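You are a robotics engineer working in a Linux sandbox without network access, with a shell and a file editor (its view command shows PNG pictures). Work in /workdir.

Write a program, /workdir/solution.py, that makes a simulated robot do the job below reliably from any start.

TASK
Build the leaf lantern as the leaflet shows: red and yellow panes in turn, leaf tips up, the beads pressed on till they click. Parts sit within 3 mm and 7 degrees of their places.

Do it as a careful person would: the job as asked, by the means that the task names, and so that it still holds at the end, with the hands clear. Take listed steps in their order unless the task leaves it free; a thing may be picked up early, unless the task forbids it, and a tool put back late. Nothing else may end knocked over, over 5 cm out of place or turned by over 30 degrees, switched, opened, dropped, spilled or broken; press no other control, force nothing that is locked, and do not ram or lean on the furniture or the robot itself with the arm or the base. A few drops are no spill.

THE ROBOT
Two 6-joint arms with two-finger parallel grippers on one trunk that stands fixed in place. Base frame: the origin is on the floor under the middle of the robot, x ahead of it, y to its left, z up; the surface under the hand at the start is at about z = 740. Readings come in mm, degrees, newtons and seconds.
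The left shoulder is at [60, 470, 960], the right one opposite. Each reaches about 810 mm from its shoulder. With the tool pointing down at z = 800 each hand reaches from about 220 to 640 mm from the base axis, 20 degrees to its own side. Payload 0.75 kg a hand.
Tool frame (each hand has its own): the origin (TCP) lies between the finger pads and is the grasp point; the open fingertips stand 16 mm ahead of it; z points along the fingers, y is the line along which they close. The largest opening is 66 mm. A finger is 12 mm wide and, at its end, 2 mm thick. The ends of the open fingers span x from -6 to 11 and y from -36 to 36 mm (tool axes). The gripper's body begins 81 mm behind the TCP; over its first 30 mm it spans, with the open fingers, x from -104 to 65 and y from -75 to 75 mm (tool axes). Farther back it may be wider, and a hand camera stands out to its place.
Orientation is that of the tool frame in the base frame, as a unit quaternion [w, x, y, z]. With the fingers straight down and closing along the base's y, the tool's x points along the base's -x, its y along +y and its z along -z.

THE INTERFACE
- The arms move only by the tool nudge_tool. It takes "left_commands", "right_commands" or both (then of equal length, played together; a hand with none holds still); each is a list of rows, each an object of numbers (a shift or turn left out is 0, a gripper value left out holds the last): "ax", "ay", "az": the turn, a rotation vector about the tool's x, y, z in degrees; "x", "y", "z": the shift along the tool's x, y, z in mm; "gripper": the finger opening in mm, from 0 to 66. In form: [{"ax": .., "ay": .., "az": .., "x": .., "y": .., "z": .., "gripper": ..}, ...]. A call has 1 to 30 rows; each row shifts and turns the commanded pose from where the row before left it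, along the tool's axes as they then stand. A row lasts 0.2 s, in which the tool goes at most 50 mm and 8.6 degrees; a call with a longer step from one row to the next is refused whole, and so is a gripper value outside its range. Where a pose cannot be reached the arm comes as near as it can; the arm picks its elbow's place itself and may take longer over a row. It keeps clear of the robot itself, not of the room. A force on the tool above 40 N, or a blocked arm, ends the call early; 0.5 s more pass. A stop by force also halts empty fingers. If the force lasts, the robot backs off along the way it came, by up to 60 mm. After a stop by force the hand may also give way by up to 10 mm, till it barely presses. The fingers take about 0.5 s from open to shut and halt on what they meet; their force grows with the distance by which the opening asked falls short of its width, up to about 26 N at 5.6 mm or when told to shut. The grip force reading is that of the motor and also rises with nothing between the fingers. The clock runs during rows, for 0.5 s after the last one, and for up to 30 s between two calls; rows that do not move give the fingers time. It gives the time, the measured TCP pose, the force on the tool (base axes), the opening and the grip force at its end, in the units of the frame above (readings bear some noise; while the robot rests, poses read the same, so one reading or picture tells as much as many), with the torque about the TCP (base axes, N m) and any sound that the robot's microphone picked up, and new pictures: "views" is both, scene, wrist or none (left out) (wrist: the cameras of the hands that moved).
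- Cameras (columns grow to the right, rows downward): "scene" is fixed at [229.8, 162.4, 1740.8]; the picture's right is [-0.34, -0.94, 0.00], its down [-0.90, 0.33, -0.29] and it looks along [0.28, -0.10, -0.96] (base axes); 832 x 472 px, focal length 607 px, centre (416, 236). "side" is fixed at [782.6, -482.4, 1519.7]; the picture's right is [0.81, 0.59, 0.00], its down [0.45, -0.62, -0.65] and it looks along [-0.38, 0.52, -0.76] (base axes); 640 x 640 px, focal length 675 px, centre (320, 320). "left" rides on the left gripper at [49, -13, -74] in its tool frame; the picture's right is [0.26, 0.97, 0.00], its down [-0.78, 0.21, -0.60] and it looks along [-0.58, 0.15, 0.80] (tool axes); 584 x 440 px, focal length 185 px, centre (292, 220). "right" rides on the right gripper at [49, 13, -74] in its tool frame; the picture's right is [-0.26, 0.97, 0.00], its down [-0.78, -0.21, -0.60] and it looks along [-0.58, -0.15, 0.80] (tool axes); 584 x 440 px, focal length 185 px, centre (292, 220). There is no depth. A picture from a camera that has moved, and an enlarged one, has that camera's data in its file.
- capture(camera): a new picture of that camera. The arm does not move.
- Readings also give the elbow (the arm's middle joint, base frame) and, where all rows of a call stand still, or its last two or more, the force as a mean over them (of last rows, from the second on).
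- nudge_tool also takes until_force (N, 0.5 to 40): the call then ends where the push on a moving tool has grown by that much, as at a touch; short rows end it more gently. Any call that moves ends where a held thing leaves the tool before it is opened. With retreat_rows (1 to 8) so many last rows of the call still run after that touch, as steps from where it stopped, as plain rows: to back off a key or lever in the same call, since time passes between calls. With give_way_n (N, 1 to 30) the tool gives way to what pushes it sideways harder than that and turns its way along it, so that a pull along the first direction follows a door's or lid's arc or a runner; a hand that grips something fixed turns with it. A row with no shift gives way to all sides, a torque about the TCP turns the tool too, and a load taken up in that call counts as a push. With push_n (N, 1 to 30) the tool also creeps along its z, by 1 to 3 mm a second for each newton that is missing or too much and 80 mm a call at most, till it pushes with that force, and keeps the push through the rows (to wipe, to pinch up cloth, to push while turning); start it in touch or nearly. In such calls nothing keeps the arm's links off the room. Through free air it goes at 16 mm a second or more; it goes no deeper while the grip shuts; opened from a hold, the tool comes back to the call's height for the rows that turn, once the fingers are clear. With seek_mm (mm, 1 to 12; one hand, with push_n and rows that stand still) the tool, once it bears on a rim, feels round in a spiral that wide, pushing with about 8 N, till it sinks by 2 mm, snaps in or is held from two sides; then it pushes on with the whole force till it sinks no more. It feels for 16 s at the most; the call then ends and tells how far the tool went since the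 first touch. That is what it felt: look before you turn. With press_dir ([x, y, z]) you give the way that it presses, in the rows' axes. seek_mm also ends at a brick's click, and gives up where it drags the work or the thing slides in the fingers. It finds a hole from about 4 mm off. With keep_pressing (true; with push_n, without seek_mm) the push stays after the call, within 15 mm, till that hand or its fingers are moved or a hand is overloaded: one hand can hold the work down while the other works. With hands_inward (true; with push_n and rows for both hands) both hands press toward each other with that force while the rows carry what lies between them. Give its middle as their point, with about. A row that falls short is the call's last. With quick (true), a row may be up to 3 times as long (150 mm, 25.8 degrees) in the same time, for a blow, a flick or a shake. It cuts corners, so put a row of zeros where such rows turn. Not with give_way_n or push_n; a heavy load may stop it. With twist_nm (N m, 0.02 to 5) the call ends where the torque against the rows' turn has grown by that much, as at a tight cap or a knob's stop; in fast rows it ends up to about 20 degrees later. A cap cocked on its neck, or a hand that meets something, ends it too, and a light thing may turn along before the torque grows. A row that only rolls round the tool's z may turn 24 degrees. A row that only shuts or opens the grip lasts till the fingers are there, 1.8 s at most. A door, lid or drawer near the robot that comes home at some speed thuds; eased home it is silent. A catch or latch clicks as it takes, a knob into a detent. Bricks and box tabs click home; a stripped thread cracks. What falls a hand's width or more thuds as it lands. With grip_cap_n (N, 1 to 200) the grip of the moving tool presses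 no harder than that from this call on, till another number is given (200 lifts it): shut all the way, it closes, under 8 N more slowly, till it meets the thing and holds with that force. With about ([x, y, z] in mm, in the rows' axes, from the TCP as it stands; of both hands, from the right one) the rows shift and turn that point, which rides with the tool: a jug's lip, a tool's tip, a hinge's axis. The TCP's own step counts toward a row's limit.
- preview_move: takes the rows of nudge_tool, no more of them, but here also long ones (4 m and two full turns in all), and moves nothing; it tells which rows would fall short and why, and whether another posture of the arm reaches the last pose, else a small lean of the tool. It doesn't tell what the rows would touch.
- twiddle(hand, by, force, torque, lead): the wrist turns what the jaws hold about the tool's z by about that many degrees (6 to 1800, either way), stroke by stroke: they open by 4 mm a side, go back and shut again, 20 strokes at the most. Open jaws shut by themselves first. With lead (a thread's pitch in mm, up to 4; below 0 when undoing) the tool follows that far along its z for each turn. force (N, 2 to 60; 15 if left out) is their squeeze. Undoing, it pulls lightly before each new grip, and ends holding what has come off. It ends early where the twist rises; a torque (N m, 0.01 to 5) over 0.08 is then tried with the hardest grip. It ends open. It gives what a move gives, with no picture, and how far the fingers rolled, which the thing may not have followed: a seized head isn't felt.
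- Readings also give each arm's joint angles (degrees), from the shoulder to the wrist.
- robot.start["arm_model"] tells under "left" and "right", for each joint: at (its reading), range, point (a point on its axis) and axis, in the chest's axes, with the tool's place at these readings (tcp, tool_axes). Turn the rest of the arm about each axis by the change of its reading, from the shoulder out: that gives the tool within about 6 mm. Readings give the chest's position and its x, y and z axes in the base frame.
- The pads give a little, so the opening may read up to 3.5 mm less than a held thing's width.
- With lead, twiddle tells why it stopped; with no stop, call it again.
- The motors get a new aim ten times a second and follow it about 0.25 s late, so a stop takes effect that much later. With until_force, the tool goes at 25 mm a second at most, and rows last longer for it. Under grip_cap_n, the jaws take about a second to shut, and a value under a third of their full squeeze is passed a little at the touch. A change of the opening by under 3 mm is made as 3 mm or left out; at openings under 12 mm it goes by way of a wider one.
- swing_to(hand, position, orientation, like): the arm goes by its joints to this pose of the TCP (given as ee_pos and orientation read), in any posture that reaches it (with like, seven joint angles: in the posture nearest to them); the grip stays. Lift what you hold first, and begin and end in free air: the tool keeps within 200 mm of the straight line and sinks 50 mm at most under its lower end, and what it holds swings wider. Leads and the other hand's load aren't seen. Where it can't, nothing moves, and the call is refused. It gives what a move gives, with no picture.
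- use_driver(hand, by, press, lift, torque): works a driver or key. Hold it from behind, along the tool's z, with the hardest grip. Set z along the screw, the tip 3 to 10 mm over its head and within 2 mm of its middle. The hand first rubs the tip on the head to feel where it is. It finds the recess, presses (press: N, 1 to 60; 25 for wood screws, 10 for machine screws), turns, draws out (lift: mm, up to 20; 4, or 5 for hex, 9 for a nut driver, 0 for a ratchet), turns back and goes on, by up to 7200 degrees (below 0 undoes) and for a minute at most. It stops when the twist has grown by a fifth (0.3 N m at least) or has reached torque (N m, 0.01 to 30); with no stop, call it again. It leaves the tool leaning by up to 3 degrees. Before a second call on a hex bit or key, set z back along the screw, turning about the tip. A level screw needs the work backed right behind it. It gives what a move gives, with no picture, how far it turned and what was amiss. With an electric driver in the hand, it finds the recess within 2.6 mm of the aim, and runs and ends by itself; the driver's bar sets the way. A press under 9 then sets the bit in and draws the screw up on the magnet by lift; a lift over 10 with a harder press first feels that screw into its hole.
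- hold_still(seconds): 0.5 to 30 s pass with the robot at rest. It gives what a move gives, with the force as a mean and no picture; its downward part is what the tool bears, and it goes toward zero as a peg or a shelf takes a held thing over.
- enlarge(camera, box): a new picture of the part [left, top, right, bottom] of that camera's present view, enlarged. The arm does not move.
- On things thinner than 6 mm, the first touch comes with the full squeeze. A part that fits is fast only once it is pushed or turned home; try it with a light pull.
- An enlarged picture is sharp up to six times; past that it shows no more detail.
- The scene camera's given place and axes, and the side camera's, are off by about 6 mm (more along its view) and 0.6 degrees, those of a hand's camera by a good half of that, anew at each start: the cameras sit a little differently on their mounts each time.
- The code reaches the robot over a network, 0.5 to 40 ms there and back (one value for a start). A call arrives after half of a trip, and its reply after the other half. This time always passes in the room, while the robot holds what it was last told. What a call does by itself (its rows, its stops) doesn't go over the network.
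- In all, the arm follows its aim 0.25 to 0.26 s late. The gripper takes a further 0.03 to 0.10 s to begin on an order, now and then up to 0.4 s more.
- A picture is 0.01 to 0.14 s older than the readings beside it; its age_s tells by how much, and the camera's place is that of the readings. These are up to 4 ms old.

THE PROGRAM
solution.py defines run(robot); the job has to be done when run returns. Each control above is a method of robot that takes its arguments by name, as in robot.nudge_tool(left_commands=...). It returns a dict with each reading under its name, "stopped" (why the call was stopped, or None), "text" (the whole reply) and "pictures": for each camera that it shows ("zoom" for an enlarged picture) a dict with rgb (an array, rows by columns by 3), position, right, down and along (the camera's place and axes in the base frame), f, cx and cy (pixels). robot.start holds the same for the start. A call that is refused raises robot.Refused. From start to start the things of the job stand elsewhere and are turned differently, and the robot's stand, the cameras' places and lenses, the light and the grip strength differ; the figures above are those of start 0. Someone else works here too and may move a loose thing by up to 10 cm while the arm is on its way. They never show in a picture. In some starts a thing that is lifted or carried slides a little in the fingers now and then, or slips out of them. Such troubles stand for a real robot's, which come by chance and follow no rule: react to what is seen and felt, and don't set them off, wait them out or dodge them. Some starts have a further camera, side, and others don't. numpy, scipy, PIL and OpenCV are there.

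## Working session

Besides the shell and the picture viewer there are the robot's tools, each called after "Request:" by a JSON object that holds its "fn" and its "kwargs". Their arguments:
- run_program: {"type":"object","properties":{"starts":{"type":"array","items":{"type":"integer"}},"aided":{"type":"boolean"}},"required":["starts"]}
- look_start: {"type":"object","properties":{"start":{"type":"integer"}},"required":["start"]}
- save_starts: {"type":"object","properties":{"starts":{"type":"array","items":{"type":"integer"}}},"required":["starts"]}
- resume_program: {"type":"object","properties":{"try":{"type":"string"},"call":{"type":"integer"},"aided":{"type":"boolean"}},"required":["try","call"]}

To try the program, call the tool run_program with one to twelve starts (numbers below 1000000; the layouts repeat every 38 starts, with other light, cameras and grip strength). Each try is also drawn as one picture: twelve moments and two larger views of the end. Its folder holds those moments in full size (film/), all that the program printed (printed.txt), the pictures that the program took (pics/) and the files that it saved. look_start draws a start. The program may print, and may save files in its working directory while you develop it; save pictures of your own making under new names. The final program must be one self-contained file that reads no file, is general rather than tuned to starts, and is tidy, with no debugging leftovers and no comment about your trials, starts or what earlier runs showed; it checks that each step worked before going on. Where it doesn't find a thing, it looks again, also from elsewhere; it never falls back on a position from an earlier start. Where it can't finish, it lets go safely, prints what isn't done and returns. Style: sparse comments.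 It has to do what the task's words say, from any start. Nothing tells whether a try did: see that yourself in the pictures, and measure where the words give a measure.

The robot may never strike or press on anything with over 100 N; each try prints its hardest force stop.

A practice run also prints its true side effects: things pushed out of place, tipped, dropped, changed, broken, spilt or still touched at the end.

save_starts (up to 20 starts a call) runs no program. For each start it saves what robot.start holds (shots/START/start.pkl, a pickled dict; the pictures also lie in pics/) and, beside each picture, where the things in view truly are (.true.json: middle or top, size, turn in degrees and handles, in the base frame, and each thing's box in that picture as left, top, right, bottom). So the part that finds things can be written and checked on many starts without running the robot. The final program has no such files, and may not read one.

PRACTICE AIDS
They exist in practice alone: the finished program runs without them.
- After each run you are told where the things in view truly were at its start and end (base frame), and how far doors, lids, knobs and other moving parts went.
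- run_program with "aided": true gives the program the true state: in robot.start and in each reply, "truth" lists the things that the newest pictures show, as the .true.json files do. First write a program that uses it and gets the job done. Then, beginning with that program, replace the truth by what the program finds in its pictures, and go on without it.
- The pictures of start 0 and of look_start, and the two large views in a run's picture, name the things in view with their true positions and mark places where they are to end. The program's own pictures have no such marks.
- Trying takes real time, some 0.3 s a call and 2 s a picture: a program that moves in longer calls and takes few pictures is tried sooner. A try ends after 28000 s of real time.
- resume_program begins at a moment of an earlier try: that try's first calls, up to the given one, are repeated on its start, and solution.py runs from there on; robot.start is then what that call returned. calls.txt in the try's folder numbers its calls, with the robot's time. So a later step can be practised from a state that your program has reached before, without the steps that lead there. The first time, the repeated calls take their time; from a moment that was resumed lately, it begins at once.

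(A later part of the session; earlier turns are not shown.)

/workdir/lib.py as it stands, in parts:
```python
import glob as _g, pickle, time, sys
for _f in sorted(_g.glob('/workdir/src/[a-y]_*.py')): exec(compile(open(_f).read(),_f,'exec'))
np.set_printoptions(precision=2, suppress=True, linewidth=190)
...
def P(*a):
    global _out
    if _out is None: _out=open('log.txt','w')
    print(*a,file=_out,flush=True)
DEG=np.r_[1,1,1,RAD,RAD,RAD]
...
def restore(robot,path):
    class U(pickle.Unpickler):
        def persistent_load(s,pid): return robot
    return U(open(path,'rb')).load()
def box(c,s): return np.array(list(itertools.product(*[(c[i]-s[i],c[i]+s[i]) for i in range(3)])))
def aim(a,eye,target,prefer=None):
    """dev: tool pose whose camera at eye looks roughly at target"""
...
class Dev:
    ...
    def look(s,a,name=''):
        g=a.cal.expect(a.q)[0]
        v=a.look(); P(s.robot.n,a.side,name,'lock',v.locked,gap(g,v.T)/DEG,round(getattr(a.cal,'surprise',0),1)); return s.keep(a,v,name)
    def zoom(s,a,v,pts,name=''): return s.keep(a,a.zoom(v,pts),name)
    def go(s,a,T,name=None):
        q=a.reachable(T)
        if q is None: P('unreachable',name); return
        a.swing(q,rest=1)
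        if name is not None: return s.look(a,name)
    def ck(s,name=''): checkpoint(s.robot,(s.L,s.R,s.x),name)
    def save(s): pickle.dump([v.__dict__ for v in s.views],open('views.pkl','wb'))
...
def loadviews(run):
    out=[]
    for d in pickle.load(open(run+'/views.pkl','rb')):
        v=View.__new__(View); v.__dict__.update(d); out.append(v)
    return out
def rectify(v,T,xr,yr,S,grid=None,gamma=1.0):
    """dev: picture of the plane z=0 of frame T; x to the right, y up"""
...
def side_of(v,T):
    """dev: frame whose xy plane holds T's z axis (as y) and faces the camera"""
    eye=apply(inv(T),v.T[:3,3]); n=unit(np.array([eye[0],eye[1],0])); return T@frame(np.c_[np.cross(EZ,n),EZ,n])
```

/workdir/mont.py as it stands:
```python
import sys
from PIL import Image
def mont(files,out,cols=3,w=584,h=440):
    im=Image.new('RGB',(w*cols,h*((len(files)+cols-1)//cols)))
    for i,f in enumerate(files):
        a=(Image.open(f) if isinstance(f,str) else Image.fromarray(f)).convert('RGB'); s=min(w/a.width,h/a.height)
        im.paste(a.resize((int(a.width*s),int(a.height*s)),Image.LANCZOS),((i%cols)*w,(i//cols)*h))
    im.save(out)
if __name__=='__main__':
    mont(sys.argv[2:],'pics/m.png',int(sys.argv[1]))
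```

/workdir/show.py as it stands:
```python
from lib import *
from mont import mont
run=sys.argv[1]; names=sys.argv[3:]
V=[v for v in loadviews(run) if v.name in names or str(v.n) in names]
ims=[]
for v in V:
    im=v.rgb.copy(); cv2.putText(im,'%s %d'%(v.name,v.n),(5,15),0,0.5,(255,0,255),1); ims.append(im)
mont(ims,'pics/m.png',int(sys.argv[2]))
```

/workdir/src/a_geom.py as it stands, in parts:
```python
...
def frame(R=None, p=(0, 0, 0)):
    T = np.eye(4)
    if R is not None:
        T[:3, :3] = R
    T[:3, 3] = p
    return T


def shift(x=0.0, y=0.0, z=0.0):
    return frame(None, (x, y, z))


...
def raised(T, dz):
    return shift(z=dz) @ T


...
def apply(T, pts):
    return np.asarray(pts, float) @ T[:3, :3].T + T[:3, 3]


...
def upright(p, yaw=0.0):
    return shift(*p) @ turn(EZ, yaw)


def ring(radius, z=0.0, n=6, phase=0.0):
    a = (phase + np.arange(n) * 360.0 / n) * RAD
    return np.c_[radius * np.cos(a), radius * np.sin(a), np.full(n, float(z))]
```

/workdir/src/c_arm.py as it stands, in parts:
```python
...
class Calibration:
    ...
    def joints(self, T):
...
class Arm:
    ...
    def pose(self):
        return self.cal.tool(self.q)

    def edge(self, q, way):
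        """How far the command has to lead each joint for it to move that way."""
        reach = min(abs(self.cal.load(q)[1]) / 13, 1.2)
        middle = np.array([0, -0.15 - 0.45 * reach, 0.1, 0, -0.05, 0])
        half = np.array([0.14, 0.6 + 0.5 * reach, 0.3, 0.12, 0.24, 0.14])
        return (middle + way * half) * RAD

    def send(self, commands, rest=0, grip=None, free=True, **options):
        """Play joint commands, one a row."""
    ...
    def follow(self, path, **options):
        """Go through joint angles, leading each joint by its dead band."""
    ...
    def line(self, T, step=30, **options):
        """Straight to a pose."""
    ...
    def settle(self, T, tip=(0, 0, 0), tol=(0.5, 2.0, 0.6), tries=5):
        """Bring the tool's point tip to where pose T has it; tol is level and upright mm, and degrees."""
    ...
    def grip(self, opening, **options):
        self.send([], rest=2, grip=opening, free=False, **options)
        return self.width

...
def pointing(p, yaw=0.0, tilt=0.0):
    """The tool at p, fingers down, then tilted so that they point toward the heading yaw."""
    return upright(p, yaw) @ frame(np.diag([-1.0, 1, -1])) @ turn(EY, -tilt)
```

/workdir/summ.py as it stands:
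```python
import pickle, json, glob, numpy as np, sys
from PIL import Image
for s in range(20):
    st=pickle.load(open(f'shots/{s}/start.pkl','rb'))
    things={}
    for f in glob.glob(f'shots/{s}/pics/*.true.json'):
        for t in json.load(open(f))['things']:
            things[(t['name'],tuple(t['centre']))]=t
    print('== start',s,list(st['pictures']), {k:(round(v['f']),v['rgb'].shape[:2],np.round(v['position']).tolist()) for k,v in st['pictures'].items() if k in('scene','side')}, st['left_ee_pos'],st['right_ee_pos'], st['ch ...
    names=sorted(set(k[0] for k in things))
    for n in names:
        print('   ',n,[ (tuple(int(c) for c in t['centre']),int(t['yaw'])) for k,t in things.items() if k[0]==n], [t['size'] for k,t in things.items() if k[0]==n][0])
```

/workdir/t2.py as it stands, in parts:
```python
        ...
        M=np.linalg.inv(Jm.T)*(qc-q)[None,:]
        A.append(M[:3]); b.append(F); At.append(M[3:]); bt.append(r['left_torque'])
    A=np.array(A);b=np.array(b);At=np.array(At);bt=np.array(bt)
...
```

```bash
cd /workdir && cat > solution.py <<'E'
import sys; sys.path.insert(0,'/workdir')
from lib import *
def odd(a): return [l for l in a.heard.split('\n') if not l.startswith(('t:','left_','right_','chest','left joints','right joints')) and 'chest axes' not in l]
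def run(robot):
    D=Dev(robot,'/workdir/runs/010_start9/ck_0048.pkl'); L,R=D.L,D.R
    try:
        B=np.array([420.25,50.2,0]); hold=D.x['hold']
        h=B+ring(62,0,6,30)[2]
        goal=upright(h+[0,0,29+3])@inv(hold)
        L.line(raised(goal,30),rest=1)
        D.go(R,aim(R,np.array([300,-150,160.]),h+[0,0,40])); v=D.look(R,'obs')
        L.line(goal,rest=1); D.look(L,'over'); L.settle(goal); P(gap(goal@hold,L.pose@hold)/DEG)
        D.zoom(R,v,box(h+[0,0,36],(12,12,16)),'ins'); D.ck('over')
        q0=L.q.copy(); A=L.pose; cmd=L.q+L.lead
        for dz in (3,6,9,12,15,18,22,26,30,35,40,45):
            q=L.cal.joints(raised(goal,-dz)); way=np.sign(q-q0)*(np.abs(q-q0)>0.05*RAD)
            L.send([q+np.where(way!=0,L.edge(q,way),cmd-q0)],rest=3,free=False)
            P(dz,gap(goal@hold,L.pose@hold)/DEG,L.force,L.reply['left_torque'],L.lead/RAD,L.reply['stopped'],odd(L))
            if dz in (6,12,18,30,45): D.zoom(R,v,box(h+[0,0,36],(12,12,16)),'ins')
            if L.reply['stopped']: break
        D.ck('pressed'); D.look(L,'pressed')
    finally: D.save()
E
```

```text
(no output)
```

Request:
{"fn": "resume_program", "kwargs": {"try": "runs/010_start9", "call": 48, "aided": true}}

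```text
start 9: the program ran to its end; ended at 95 s after 25 calls; force stops 0; side effects: lantern post2 is still touched; picture: runs/012_start9/film.png
truly, at the start (base frame, mm): lantern base middle [432.0, 40.0, 763.0], turned -90.0 degrees; electric tea light middle [282.0, 116.0, 768.0], turned 119.0 degrees; grooved post middle [442.0, 320.0, 809.0], turned -90.0 degrees; grooved post middle [442.0, 265.0, 809.0], turned -90.0 degrees; grooved post middle [442.0, 210.0, 809.0], turned -90.0 degrees; grooved post middle [522.0, 320.0, 809.0], turned -90.0 degrees; grooved post middle [522.0, 265.0, 809.0], turned -90.0 degrees; grooved post middle [522.0, 210.0, 809.0], turned -90.0 degrees; red leaf pane middle [413.0, -105.0, 793.0], turned -90.0 degrees; yellow leaf pane middle [518.0, -105.0, 793.0], turned -90.0 degrees; red leaf pane middle [413.0, -190.0, 793.0], turned -90.0 degrees; yellow leaf pane middle [518.0, -190.0, 793.0], turned -90.0 degrees; red leaf pane middle [413.0, -275.0, 793.0], turned -90.0 degrees; yellow leaf pane middle [518.0, -275.0, 793.0], turned -90.0 degrees; lantern roof middle [327.0, 260.0, 764.0], turned -90.0 degrees; wooden bead middle [457.0, -169.0, 757.0], turned -44.0 degrees
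truly, at the end (base frame, mm): lantern base middle [432.0, 40.0, 763.0], turned -90.0 degrees; electric tea light middle [282.0, 116.0, 768.0], turned 119.0 degrees; grooved post middle [442.0, 320.0, 809.0], turned -90.0 degrees; grooved post middle [442.0, 265.0, 809.0], turned -90.0 degrees; grooved post middle [382.0, 70.0, 824.0], turned -90.0 degrees; grooved post middle [522.0, 320.0, 809.0], turned -90.0 degrees; grooved post middle [522.0, 265.0, 809.0], turned -90.0 degrees; grooved post middle [522.0, 210.0, 809.0], turned -90.0 degrees; red leaf pane middle [413.0, -105.0, 793.0], turned -90.0 degrees; yellow leaf pane middle [518.0, -105.0, 793.0], turned -90.0 degrees; red leaf pane middle [414.0, -190.0, 793.0], turned -90.0 degrees; yellow leaf pane middle [519.0, -190.0, 793.0], turned -90.0 degrees; red leaf pane middle [414.0, -275.0, 793.0], turned -90.0 degrees; yellow leaf pane middle [519.0, -275.0, 793.0], turned -90.0 degrees; lantern roof middle [327.0, 260.0, 764.0], turned -90.0 degrees; wooden bead middle [457.0, -169.0, 757.0], turned -44.0 degrees
```

```bash
cd /workdir && cat runs/012_start9/log.txt; python3 show.py runs/012_start9 3 ins
```

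```text
51 right obs lock True [ 0.23 -0.32  0.06  0.02 -0.11 -0.02] 0.9
53 left over lock True [-0.01 -0.25  0.03  0.02 -0.05 -0.07] 2.6
[ 0.32  0.34 -0.81  0.2   0.08 -0.  ]
checkpoint 55 over
3 [ 0.39  0.37 -3.13  0.12 -0.03 -0.01] [ 0.62 -0.83  1.66] [0.12, 0.07, -0.03] [-0.07  0.39  0.48  0.23 -0.39 -0.16] None []
6 [ 0.99 -0.23 -4.27 -0.03 -0.16  0.  ] [ 1.13 -1.61 10.58] [0.23, 0.15, -0.03] [-0.07  0.61  0.55  0.24 -0.43 -0.17] None []
9 [ 1.67 -0.81 -4.47 -0.2  -0.32  0.  ] [ 1.16 -2.28 13.74] [0.18, 0.15, 0.03] [-0.06  0.87  0.65  0.26 -0.56 -0.17] None []
12 [ 2.59 -2.18 -4.31 -0.51 -0.53 -0.04] [ 1.   -0.95 15.  ] [0.32, 0.2, 0.04] [-0.06  1.16  0.78  0.23 -0.6  -0.11] None []
15 [ 3.8  -3.21 -4.55 -0.77 -0.85 -0.06] [ 1.31 -1.3  17.28] [0.31, 0.2, 0.01] [-0.08  1.46  0.79  0.33 -0.51 -0.15] None []
18 [  1.85  -0.07 -15.58  -0.11  -0.38  -0.04] [ 1.37 -1.53 16.24] [-0.06, 0.05, 0.0] [-0.05  0.78  0.38  0.37 -0.23 -0.16] None []
22 [  1.96  -0.06 -17.6   -0.13  -0.39  -0.03] [ 0.61 -0.15 11.75] [0.19, 0.12, 0.04] [-0.04  0.96  0.47  0.37 -0.48 -0.16] None []
26 [  2.45  -0.73 -17.61  -0.29  -0.48  -0.01] [-0.23  0.55 15.36] [0.29, 0.16, -0.02] [-0.02  1.3   0.66  0.34 -0.83 -0.15] None []
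30 [  3.83  -1.99 -17.64  -0.59  -0.72   0.01] [-0.98  2.22 17.17] [0.33, 0.22, 0.03] [ 0.01  1.65  0.85  0.34 -0.98 -0.14] None []
35 [  6.06  -2.52 -19.    -0.84  -1.19   0.04] [ 0.19  1.63 20.75] [0.35, 0.17, -0.01] [ 0.05  2.08  0.8   0.58 -0.88 -0.23] None []
40 [  7.64  -3.47 -20.13  -1.17  -1.5    0.07] [-0.21  2.9  21.86] [0.43, 0.17, -0.03] [ 0.1   2.53  0.77  0.62 -0.85 -0.23] None []
45 [  7.98  -3.05 -26.8   -1.04  -1.44   0.09] [-0.64  2.9  20.75] [0.4, 0.17, -0.03] [ 0.14  2.32  0.81  0.67 -0.82 -0.24] None []
checkpoint 72 pressed
73 left pressed lock True [-0.15 -0.07  0.25 -0.01  0.   -0.  ] 0.5
```

View /workdir/pics/m.png

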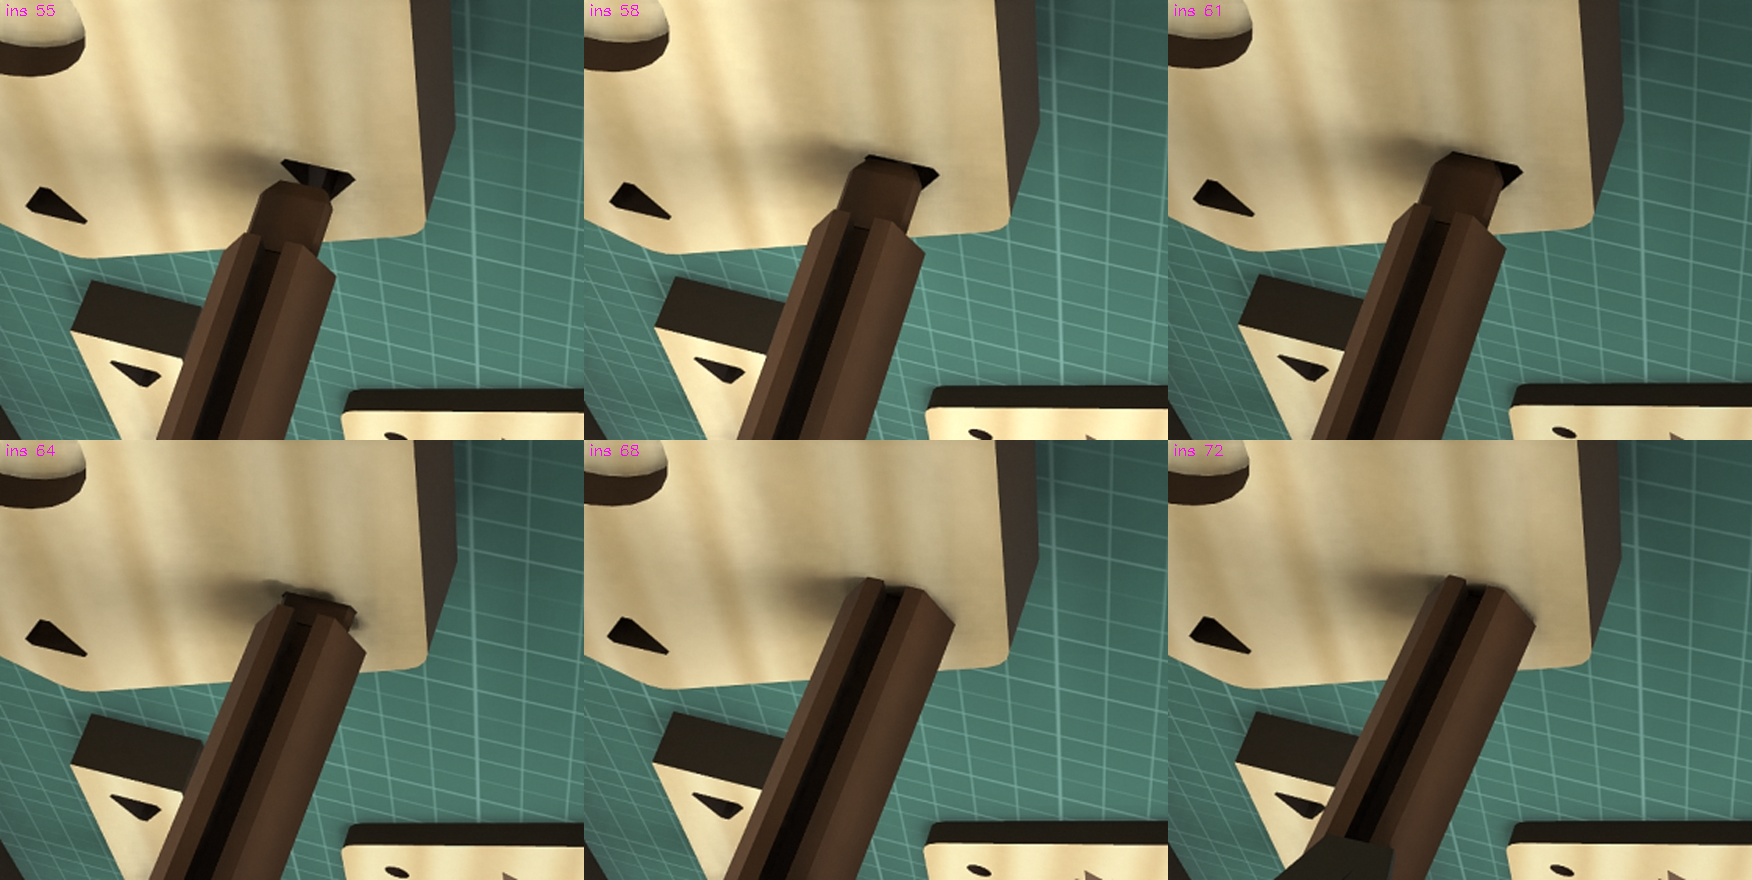

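```bash
cd /workdir && cat >> lib.py <<'E'
def odd(a): return [l for l in a.heard.split('\n') if not l.startswith(('t:','left_','right_','chest','left joints','right joints')) and 'chest axes' not in l]
E
cat > t1.py <<'E'
from lib import *
for v in [v for v in loadviews('runs/009_start9') if v.name=='cal' and v.side=='right']:
    S=2; im=rectify(v,shift(z=9),(220,620),(-350,50),S).astype(int)
    m=((im[...,0]>1.5*im[...,1])&(im[...,1]>1.5*im[...,2])&(im[...,0]>70)).astype(np.uint8)
    n,lab,st,ce=cv2.connectedComponentsWithStats(m)
    print(np.array([(220+ce[i,0]/S,50-ce[i,1]/S,st[i,4]/S/S) for i in range(1,n) if 150<st[i,4]/S/S<600]).round(1).tolist())
E
python3 t1.py
```

```text
[[298.2, -102.8, 181.2], [292.1, -147.8, 194.2], [446.9, -158.7, 183.0], [370.5, -246.8, 238.5], [324.3, -284.9, 252.0], [422.9, -309.5, 177.0]]
[]
[[292.2, -147.7, 180.8], [445.6, -158.6, 194.2], [370.2, -246.1, 231.2]]
[[446.6, -159.0, 223.8]]
[[292.1, -148.0, 187.0], [370.5, -246.5, 240.2], [324.1, -284.7, 251.8]]
[[298.0, -103.4, 206.5], [292.0, -148.8, 231.8], [429.1, -232.5, 242.5], [371.0, -247.9, 297.2], [324.5, -286.3, 311.8], [425.4, -312.4, 150.8]]
```

```bash
cd /workdir && cat > solution.py <<'E'
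import sys; sys.path.insert(0,'/workdir')
from lib import *
def run(robot):
    D=Dev(robot,'/workdir/runs/012_start9/ck_0072.pkl'); L,R=D.L,D.R
    try:
        B=np.array([420.25,50.2,0]); O=np.array([-11.75,10.2,-749])
        h=B+ring(62,0,6,30)[2]
        L.follow([L.q+0.06*RAD*np.array([0,-1,-1,0,1,0])],rest=1,free=False); L.grip(34); P(odd(L)); L.line(raised(L.pose,70))
        v=D.look(R,'obs'); D.zoom(R,v,box(h+[0,0,80],(12,12,60)),'stands')
        v=D.go(L,pointing(h+[0,0,160],0),'l'); D.zoom(L,v,box(h+[0,0,80],(12,12,60)),'stands')
        # tea light
        t=np.array([282,116,749])+O
        v=D.go(L,pointing(t+[0,0,75],0),'l'); D.zoom(L,v,box(t+[0,0,19],(22,22,20)),'tea')
        D.zoom(R,D.look(R),box(t+[0,0,19],(22,22,20)),'tea')
        # roof
        r=np.array([327,260,749])+O
        L.line(raised(L.pose,60)); L.grip(50)
        v=D.go(L,pointing(r+[40,0,90],0),'l'); D.zoom(L,v,box(r+[0,0,8],(82,82,2)),'roof')
        L.line(pointing(r+[0,0,60],0)); L.line(pointing(r+[0,0,30],0),rest=1); L.settle(pointing(r+[0,0,30],0)); v=D.look(L,'l'); D.zoom(L,v,box(r+[0,0,19],(16,16,14)),'knob')
        L.grip(0); P('roof w',L.width); hold=inv(L.pose)@upright(r); D.x['roofhold']=hold
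        L.line(raised(L.pose,180)); c=np.array([300,170,200.]); D.go(L,pointing(c,0))
        D.go(R,aim(R,np.array([290,-100,175.]),c+[0,0,-20])); v=D.look(R,'obs')
        D.zoom(R,v,apply(L.pose@hold,box((0,0,12),(82,82,14))),'roofside'); D.zoom(R,v,apply(L.pose@hold,box((0,0,15),(22,22,18))),'roofside2')
        D.go(L,pointing(c+[0,-40,0],-90,65)); D.zoom(R,v,apply(L.pose@hold,box((0,0,0),(82,82,2))),'roofunder'); D.zoom(R,v,apply(L.pose@hold,box((0,62,0),(10,10,2))),'roofunder2')
        D.go(L,pointing(r+[0,0,120],0)); L.line(pointing(r+[0,0,31],0),rest=1); L.grip(50); L.line(raised(L.pose,150)); D.go(L,pointing([280,300,230],-30))
        D.ck('roof back')
        # pane
        p=np.array([413,-105,749])+O
        D.go(R,pointing([300,-150,200],0))
        v=D.go(R,pointing(p+[-60,0,70],0,25),'r'); D.zoom(R,v,box(p+[0,0,44],(8,32,48)),'pane'); D.zoom(R,v,box(p+[0,0,6],(12,32,10)),'stand')
        R.line(raised(R.pose,90)); R.grip(24)
        v=D.go(R,pointing(p+[0,0,130],90),'r'); D.zoom(R,v,box(p+[0,0,44],(12,32,48)),'pane')
        T=pointing(p+[0,0,85],90); R.line(T,rest=1); R.settle(T); R.grip(0); P('pane w',R.width); hold=inv(R.pose)@upright(p); D.x['panehold']=hold
        v=D.look(R,'r'); D.zoom(R,v,box(p+[0,0,44],(12,32,48)),'pane')
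        R.line(raised(T,40),step=10); v=D.look(R,'r');  D.zoom(R,v,box(p+[0,0,4],(12,30,6)),'stand')
        R.line(raised(T,130)); c=np.array([300,-100,215.]); D.go(R,pointing(c,0)); D.ck('pane shown')
        D.go(L,aim(L,np.array([300,130,175.]),c+[0,0,-45])); v=D.look(L,'obs')
        for yaw in (0,90):
            D.go(R,pointing(c,yaw)); D.zoom(L,v,apply(R.pose@hold,box((0,0,44),(4,30,48))),'paneside'); D.zoom(L,v,apply(R.pose@hold,box((0,24,6),(6,8,10))),'panecorner')
        D.ck('end')
    finally: D.save()
E
```

```text
(no output)
```

Request:
{"fn": "resume_program", "kwargs": {"try": "runs/012_start9", "call": 72, "aided": true}}

```text
start 9: the program ran to its end; ended at 178 s after 73 calls; force stops 0; side effects: lantern pane0 is still touched; picture: runs/013_start9/film.png
truly, at the start (base frame, mm): lantern base middle [432.0, 40.0, 763.0], turned -90.0 degrees; electric tea light middle [282.0, 116.0, 768.0], turned 119.0 degrees; grooved post middle [442.0, 320.0, 809.0], turned -90.0 degrees; grooved post middle [442.0, 265.0, 809.0], turned -90.0 degrees; grooved post middle [442.0, 210.0, 809.0], turned -90.0 degrees; grooved post middle [522.0, 320.0, 809.0], turned -90.0 degrees; grooved post middle [522.0, 265.0, 809.0], turned -90.0 degrees; grooved post middle [522.0, 210.0, 809.0], turned -90.0 degrees; red leaf pane middle [413.0, -105.0, 793.0], turned -90.0 degrees; yellow leaf pane middle [518.0, -105.0, 793.0], turned -90.0 degrees; red leaf pane middle [413.0, -190.0, 793.0], turned -90.0 degrees; yellow leaf pane middle [518.0, -190.0, 793.0], turned -90.0 degrees; red leaf pane middle [413.0, -275.0, 793.0], turned -90.0 degrees; yellow leaf pane middle [518.0, -275.0, 793.0], turned -90.0 degrees; lantern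 roof middle [327.0, 260.0, 764.0], turned -90.0 degrees; wooden bead middle [457.0, -169.0, 757.0], turned -44.0 degrees
truly, at the end (base frame, mm): lantern base middle [431.0, 39.0, 763.0], turned -89.0 degrees; electric tea light middle [282.0, 116.0, 768.0], turned 119.0 degrees; grooved post middle [442.0, 320.0, 809.0], turned -90.0 degrees; grooved post middle [442.0, 265.0, 809.0], turned -90.0 degrees; grooved post middle [377.0, 70.0, 824.0], turned -89.0 degrees; grooved post middle [522.0, 320.0, 809.0], turned -90.0 degrees; grooved post middle [522.0, 265.0, 809.0], turned -90.0 degrees; grooved post middle [522.0, 210.0, 809.0], turned -90.0 degrees; red leaf pane middle [311.0, -112.0, 922.0], turned -90.0 degrees; yellow leaf pane middle [518.0, -105.0, 793.0], turned -90.0 degrees; red leaf pane middle [414.0, -190.0, 793.0], turned -90.0 degrees; yellow leaf pane middle [519.0, -190.0, 793.0], turned -90.0 degrees; red leaf pane middle [414.0, -275.0, 793.0], turned -90.0 degrees; yellow leaf pane middle [519.0, -275.0, 793.0], turned -90.0 degrees; lantern roof middle [327.0, 258.0, 764.0], turned -90.0 degrees; wooden bead middle [457.0, -169.0, 757.0], turned -44.0 degrees
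```

```bash
cd /workdir && cat runs/013_start9/log.txt | grep -v 'lock True'; python3 show.py runs/013_start9 4 stands tea roof knob roofside roofside2 roofunder roofunder2 pane stand
```

```text
[]
76 right obs lock False [0. 0. 0. 0. 0. 0.] 176.7
84 right  lock False [0. 0. 0. 0. 0. 0.] 184.7
roof w 24.4
checkpoint 113 roof back
pane w 2.0
checkpoint 137 pane shown
checkpoint 145 end
```

View /workdir/pics/m.png

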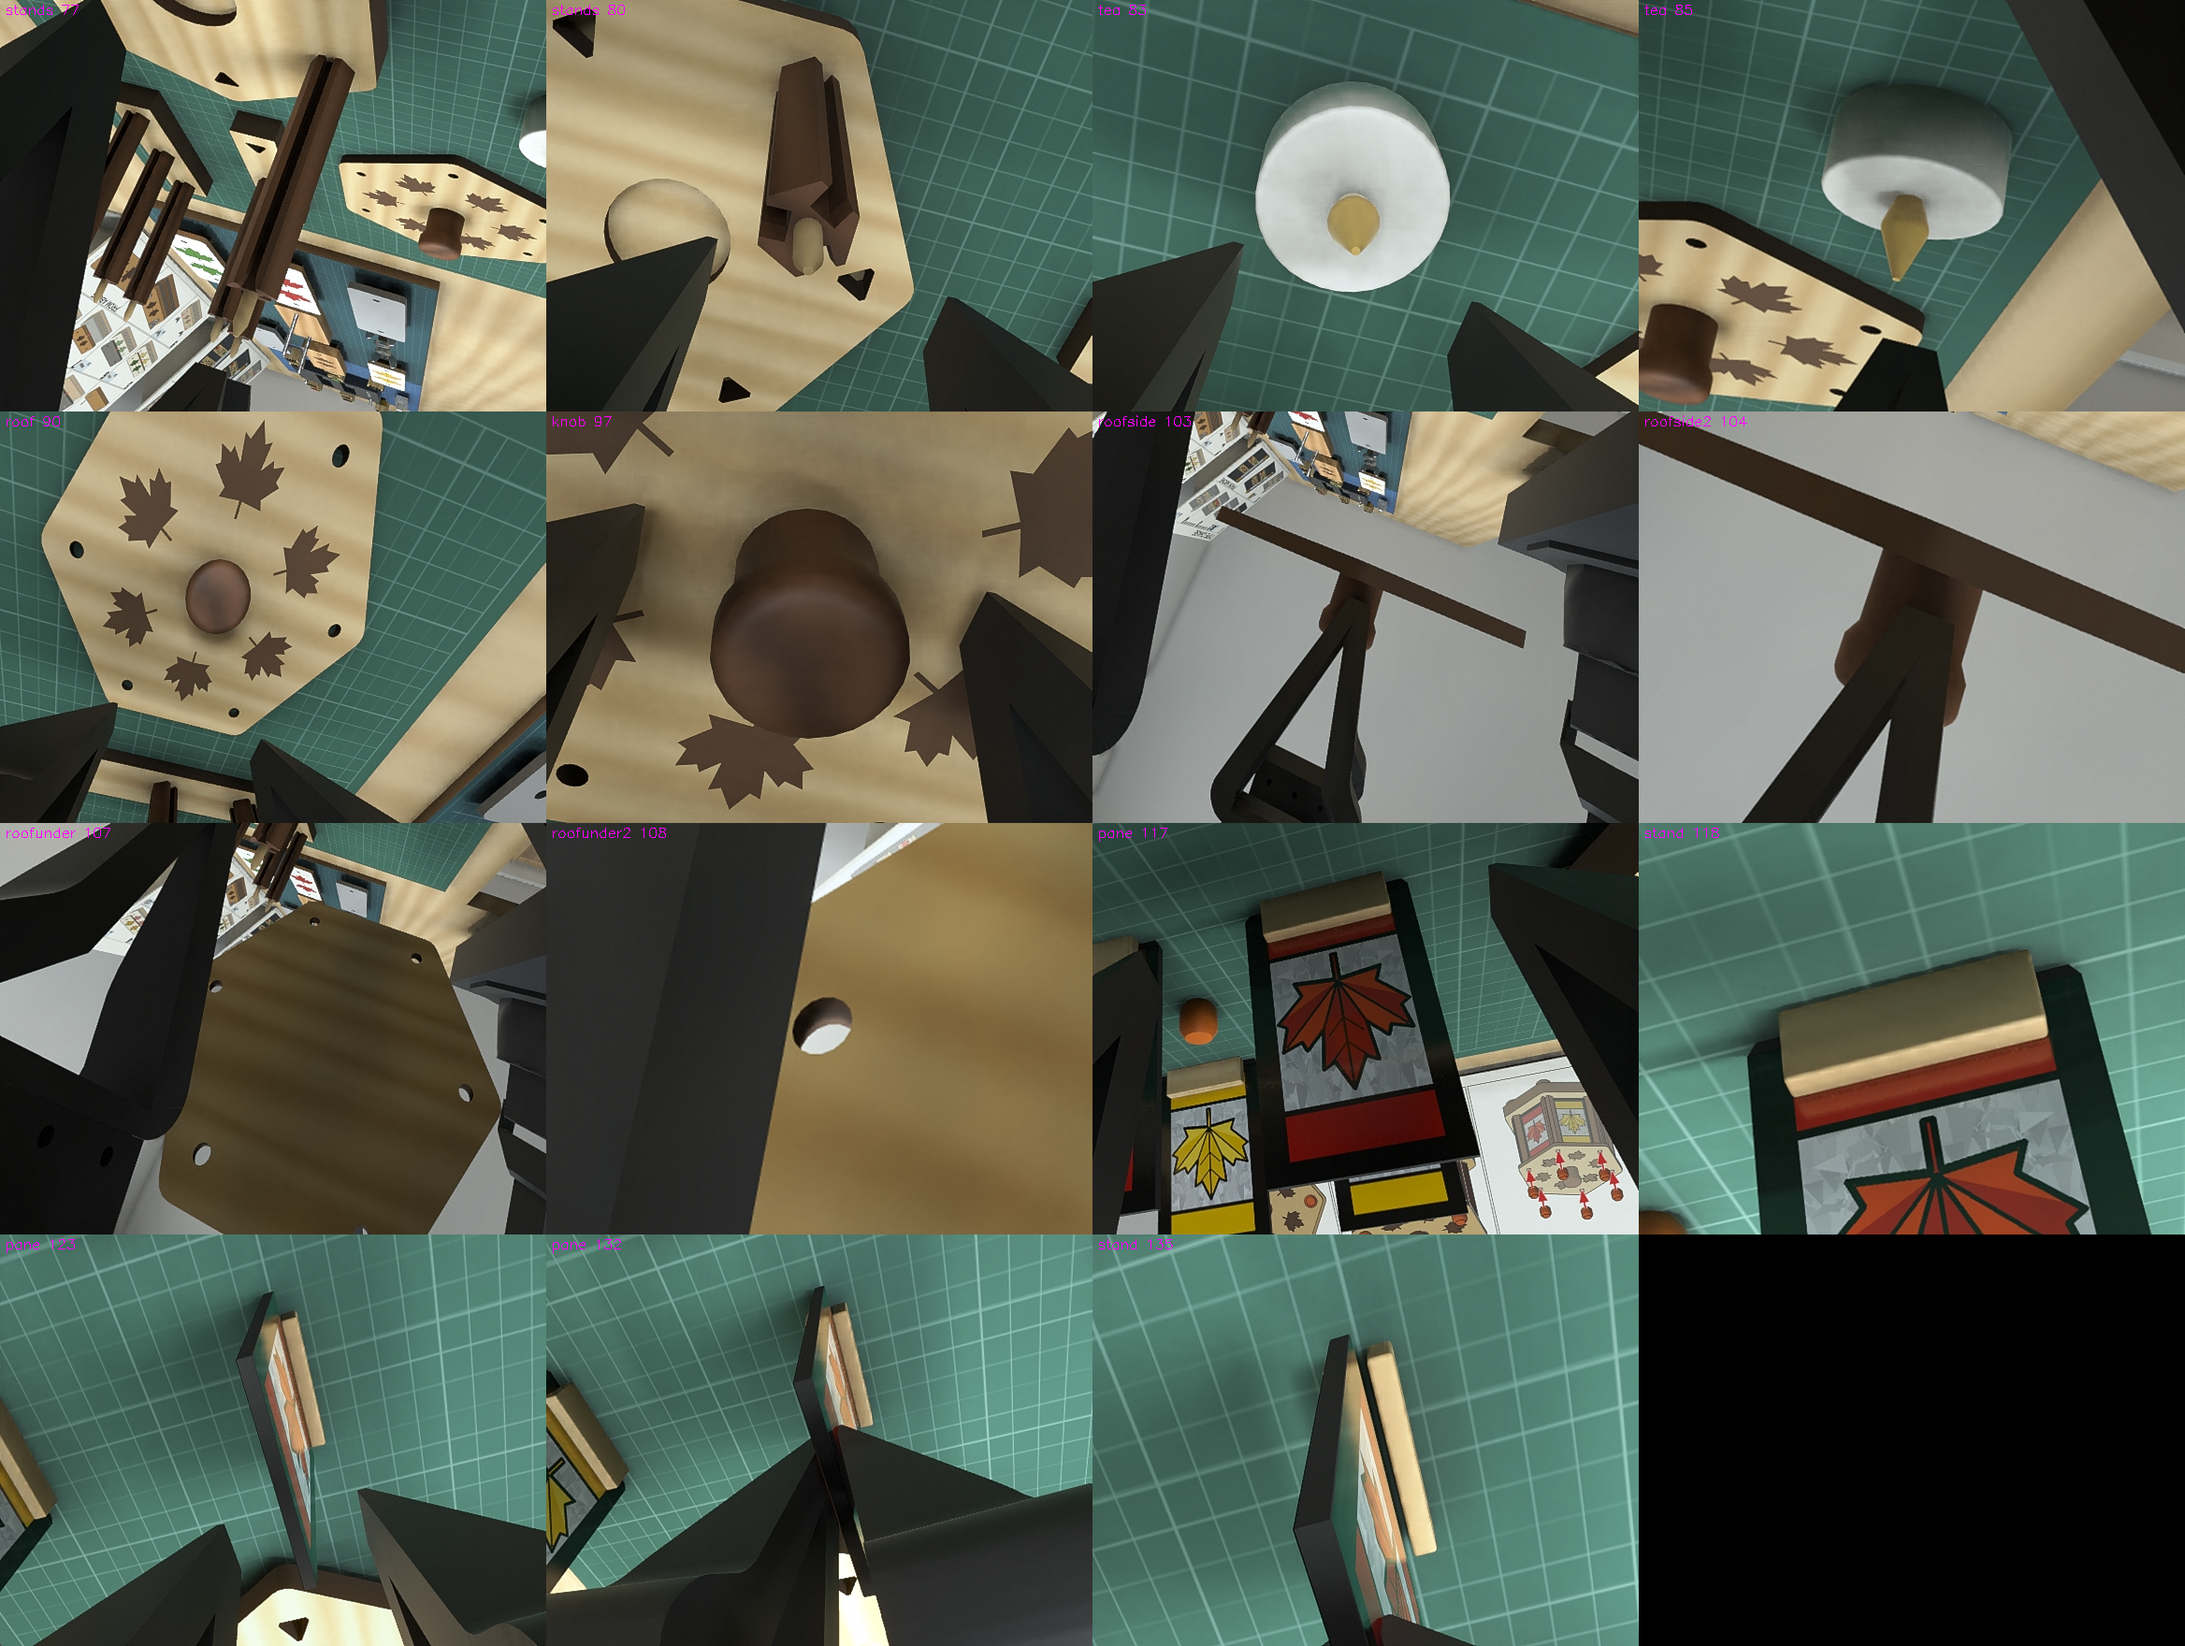

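```bash
cd /workdir && cat > t3.py <<'E'
from lib import *
from mont import mont
L,R,x=restore(None,'runs/013_start9/ck_0145.pkl')
V={v.n:v for v in loadviews('runs/013_start9')}
print([(n,v.name) for n,v in V.items() if n>136])
O=np.array([-11.75,10.2,-749]); t=upright(np.array([282,116,749])+O); r=upright(np.array([327,260,749])+O); p=upright(np.array([413,-105,749])+O)
ims=[]
ims.append(rectify(V[85],side_of(V[85],t),(-24,24),(-6,42),11,2,0.7))
ims.append(rectify(V[104],side_of(V[104],V[104].tools['left']@x['roofhold']),(-20,20),(-4,36),13,2,0.4))
ims.append(rectify(V[90],r@shift(z=5),(-10,80),(-5,85),6,5,0.8))
ims.append(rectify(V[117],side_of(V[117],p)@np.eye(4) if 0 else p@frame(np.c_[-EY,EZ,-EX]),(-48,48),(-4,92),5.5,4,0.5))
for n,v in V.items():
    if v.name=='panecorner': 
        T=v.tools['right']@x['panehold']; ims.append(rectify(v,side_of(v,T@shift(y=24)),(-10,10),(-6,14),26,1,0.4))
mont(ims,'pics/m.png',3,530,530)
E
python3 t3.py; python3 summ.py 2>/dev/null | cut -c1-150 | head -22
```

```text
[(139, 'obs'), (141, 'paneside'), (142, 'panecorner'), (144, 'paneside'), (145, 'panecorner')]
== start 0 ['scene', 'right', 'left', 'side'] {'scene': (607, (472, 832), [230.0, 162.0, 1741.0]), 'side': (675, (640, 640), [783.0, -482.0, 1520.0])}
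    electric tea light [((388, 157, 768), -38)] [38.0, 38.0, 38.0]
    grooved post [((542, 370, 809), -90), ((542, 315, 809), -90), ((542, 260, 809), -90), ((622, 370, 809), -90), ((622, 315, 809), -90), ((622, 260, 
    lantern base [((532, 90, 763), -90)] [162.0, 140.0, 29.0]
    lantern roof [((394, 308, 764), 81)] [154.0, 133.0, 31.0]
    red leaf pane [((513, -55, 793), -90), ((513, -140, 793), -90), ((513, -225, 793), -90)] [54.0, 3.0, 88.0]
    wooden bead [((578, -216, 757), 69)] [16.0, 16.0, 16.0]
    yellow leaf pane [((618, -55, 793), -90), ((618, -140, 793), -90), ((618, -225, 793), -90)] [54.0, 3.0, 88.0]
== start 1 ['scene', 'right', 'left', 'side'] {'scene': (614, (472, 832), [222.0, 118.0, 1751.0]), 'side': (678, (640, 640), [256.0, 752.0, 1384.0])} 
    electric tea light [((317, 52, 768), -166)] [38.0, 38.0, 38.0]
    grooved post [((492, 370, 809), -90), ((492, 315, 809), -90), ((492, 260, 809), -90), ((572, 370, 809), -90), ((572, 315, 809), -90), ((572, 260, 
    lantern base [((482, 90, 763), -90)] [162.0, 140.0, 29.0]
    lantern roof [((377, 310, 764), -90)] [154.0, 133.0, 31.0]
    red leaf pane [((463, -55, 793), -90), ((463, -140, 793), -90), ((463, -225, 793), -90)] [54.0, 3.0, 88.0]
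    wooden bead [((329, -224, 757), 134)] [16.0, 16.0, 16.0]
    yellow leaf pane [((568, -55, 793), -90), ((568, -140, 793), -90), ((568, -225, 793), -90)] [54.0, 3.0, 88.0]
== start 2 ['scene', 'right', 'left', 'side'] {'scene': (603, (472, 832), [213.0, 157.0, 1784.0]), 'side': (879, (640, 640), [750.0, -519.0, 1928.0])}
    electric tea light [((350, 74, 768), -34)] [38.0, 38.0, 38.0]
    grooved post [((492, 420, 809), -90), ((492, 365, 809), -90), ((492, 310, 809), -90), ((572, 420, 809), -90), ((572, 365, 809), -90), ((572, 310, 
    lantern base [((482, 140, 763), -90)] [162.0, 140.0, 29.0]
    lantern roof [((377, 360, 764), -90)] [154.0, 133.0, 31.0]
    red leaf pane [((463, -5, 793), -90), ((463, -90, 793), -90), ((463, -175, 793), -90)] [54.0, 3.0, 88.0]
```

View /workdir/pics/m.png

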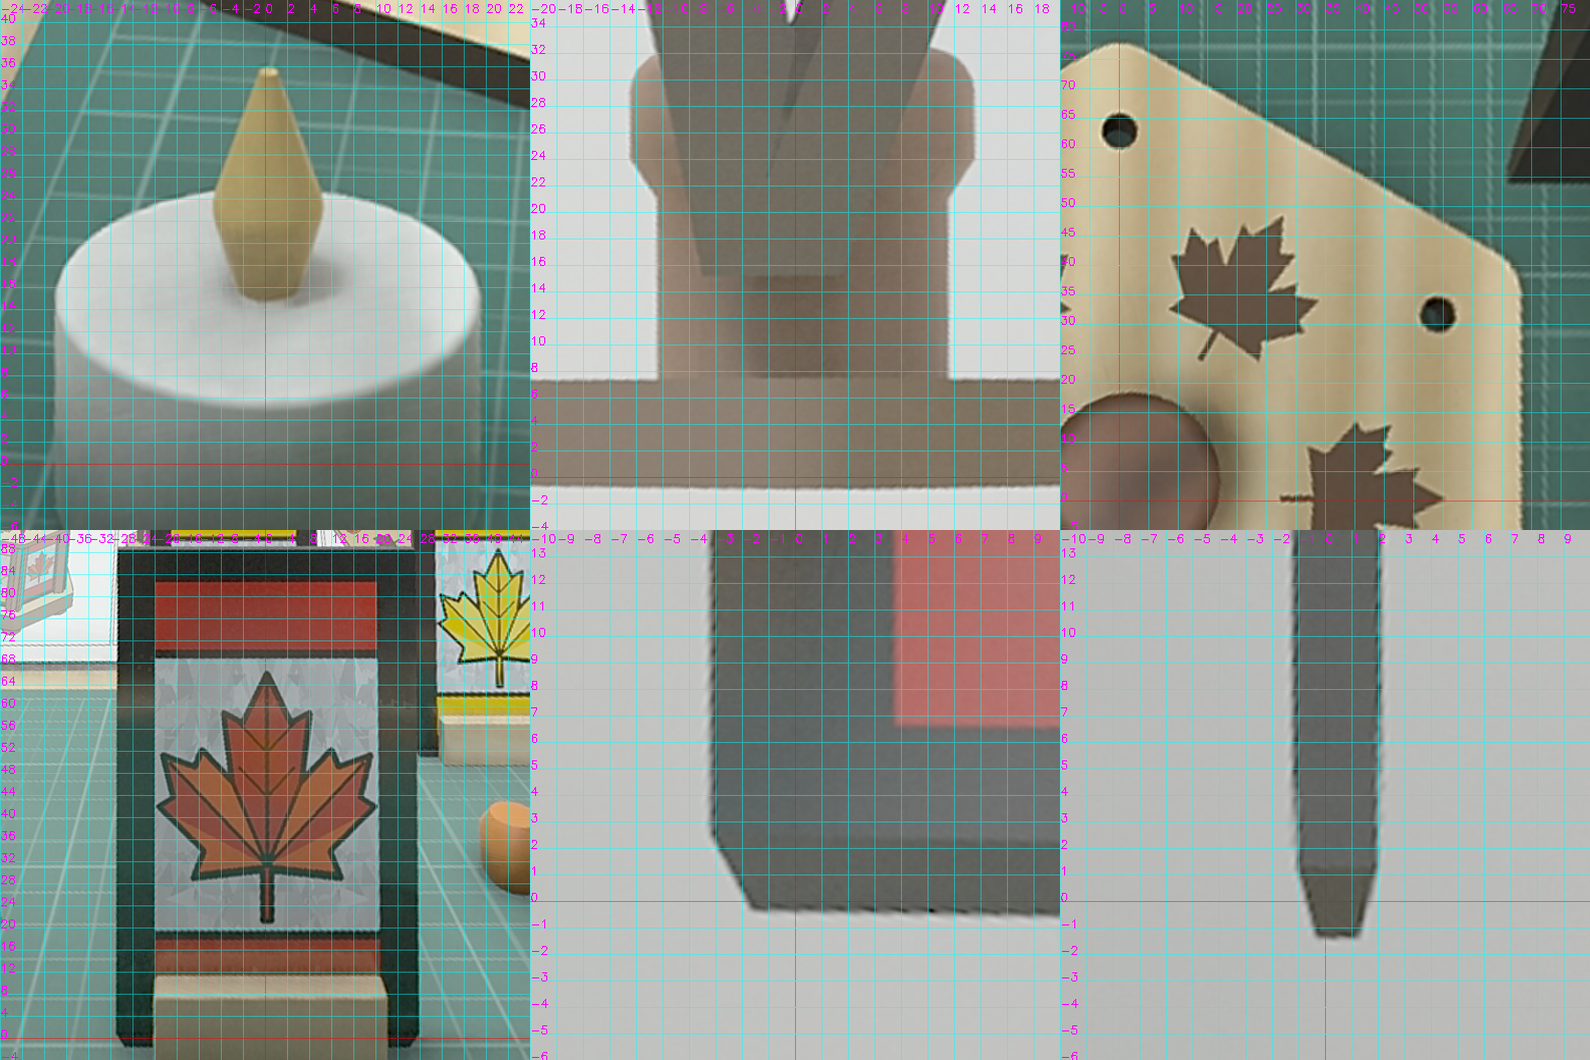

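```bash
cd /workdir && cat > solution.py <<'E'
import sys; sys.path.insert(0,'/workdir')
from lib import *
def run(robot):
    D=Dev(robot,'/workdir/runs/009_start9/ck_0026.pkl'); L,R=D.L,D.R
    try:
        B=np.array([420.25,50.2,0]); p=B+[10,170,0]
        v=D.go(L,pointing(p+[49,-13,140],0),'l'); D.zoom(L,v,box(p+[0,0,105],(11,11,1)),'posttop')
        v=D.go(L,pointing(B+[49-30,-13+30,70],0),'l'); D.zoom(L,v,box(B+[-53.7,31,29],(9,9,1)),'hole'); D.zoom(L,v,box(B+[-30,30,29],(52,52,1)),'base')
        L.line(raised(L.pose,90))
        D.go(L,pointing([420,120,170],-40,35)); log=[]
        for j,span in ((0,0.5),(4,0.7),(2,0.8),(1,1.6)):
            c0=L.q+L.lead; q0=L.q.copy()
            for s in np.r_[np.linspace(0,1,13)[1:],np.linspace(1,-1,25)[1:],np.linspace(-1,0.5,19)[1:]]:
                c=c0.copy(); c[j]+=s*span*RAD
                L.send([c],rest=0,free=False); log.append((j,(c-c0)/RAD,(L.q-q0)/RAD))
        pickle.dump(log,open('log.pkl','wb'))
        D.go(L,pointing([280,300,230],-30))
        b=np.array([292.1,-147.9,0]); R.grip(30)
        v=D.go(R,pointing(b+[0,0,70],0),'r'); T=pointing(b+[0,0,25],0); R.line(T,rest=1); R.settle(T); v=D.look(R,'r'); D.zoom(R,v,box(b+[0,0,8],(10,10,10)),'bead')
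        R.grip(0); P('bead w',R.width); hold=inv(R.pose)@upright(b); D.x['hold']=hold; v=D.look(R,'r'); D.zoom(R,v,box(b+[0,0,8],(10,10,10)),'bead')
        R.line(raised(T,100)); c=np.array([300,-100,200.]); D.go(R,pointing(c,90)); D.ck('bead shown')
        D.go(L,aim(L,np.array([300,130,182.]),c+[0,0,-15])); v=D.look(L,'obs')
        D.zoom(L,v,apply(R.pose@hold,box((0,0,8),(10,10,10))),'beadside')
        D.go(R,pointing(c+[0,60,-10],90,75)); D.zoom(L,v,apply(R.pose@hold,box((0,0,0),(10,10,1))),'beadunder')
        D.ck('end')
    finally: D.save()
E
```

```text
(no output)
```

Request:
{"fn": "resume_program", "kwargs": {"try": "runs/009_start9", "call": 26, "aided": true}}

```text
start 9: the program ran to its end; ended at 248 s after 243 calls; force stops 0; side effects: lantern bead5 is still touched; lantern bead5 does not stay where it was left; picture: runs/014_start9/film.png
truly, at the start (base frame, mm): lantern base middle [432.0, 40.0, 763.0], turned -90.0 degrees; electric tea light middle [282.0, 116.0, 768.0], turned 119.0 degrees; grooved post middle [442.0, 320.0, 809.0], turned -90.0 degrees; grooved post middle [442.0, 265.0, 809.0], turned -90.0 degrees; grooved post middle [442.0, 210.0, 809.0], turned -90.0 degrees; grooved post middle [522.0, 320.0, 809.0], turned -90.0 degrees; grooved post middle [522.0, 265.0, 809.0], turned -90.0 degrees; grooved post middle [522.0, 210.0, 809.0], turned -90.0 degrees; red leaf pane middle [413.0, -105.0, 793.0], turned -90.0 degrees; yellow leaf pane middle [518.0, -105.0, 793.0], turned -90.0 degrees; red leaf pane middle [413.0, -190.0, 793.0], turned -90.0 degrees; yellow leaf pane middle [518.0, -190.0, 793.0], turned -90.0 degrees; red leaf pane middle [413.0, -275.0, 793.0], turned -90.0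 degrees; yellow leaf pane middle [518.0, -275.0, 793.0], turned -90.0 degrees; lantern roof middle [327.0, 260.0, 764.0], turned -90.0 degrees; wooden bead middle [457.0, -169.0, 757.0], turned -44.0 degrees
truly, at the end (base frame, mm): lantern base middle [432.0, 40.0, 763.0], turned -90.0 degrees; electric tea light middle [282.0, 116.0, 768.0], turned 119.0 degrees; grooved post middle [442.0, 320.0, 809.0], turned -90.0 degrees; grooved post middle [442.0, 265.0, 809.0], turned -90.0 degrees; grooved post middle [442.0, 210.0, 809.0], turned -90.0 degrees; grooved post middle [522.0, 320.0, 809.0], turned -90.0 degrees; grooved post middle [522.0, 265.0, 809.0], turned -90.0 degrees; grooved post middle [522.0, 210.0, 809.0], turned -90.0 degrees; red leaf pane middle [413.0, -105.0, 793.0], turned -90.0 degrees; yellow leaf pane middle [518.0, -105.0, 793.0], turned -90.0 degrees; red leaf pane middle [413.0, -190.0, 793.0], turned -90.0 degrees; yellow leaf pane middle [518.0, -190.0, 793.0], turned -90.0 degrees; red leaf pane middle [413.0, -275.0, 793.0], turned -90.0 degrees; yellow leaf pane middle [518.0, -275.0, 793.0], turned -90.0 degrees; lantern roof middle [327.0, 260.0, 764.0], turned -90.0 degrees; wooden bead middle [457.0, -169.0, 757.0], turned -44.0 degrees
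```

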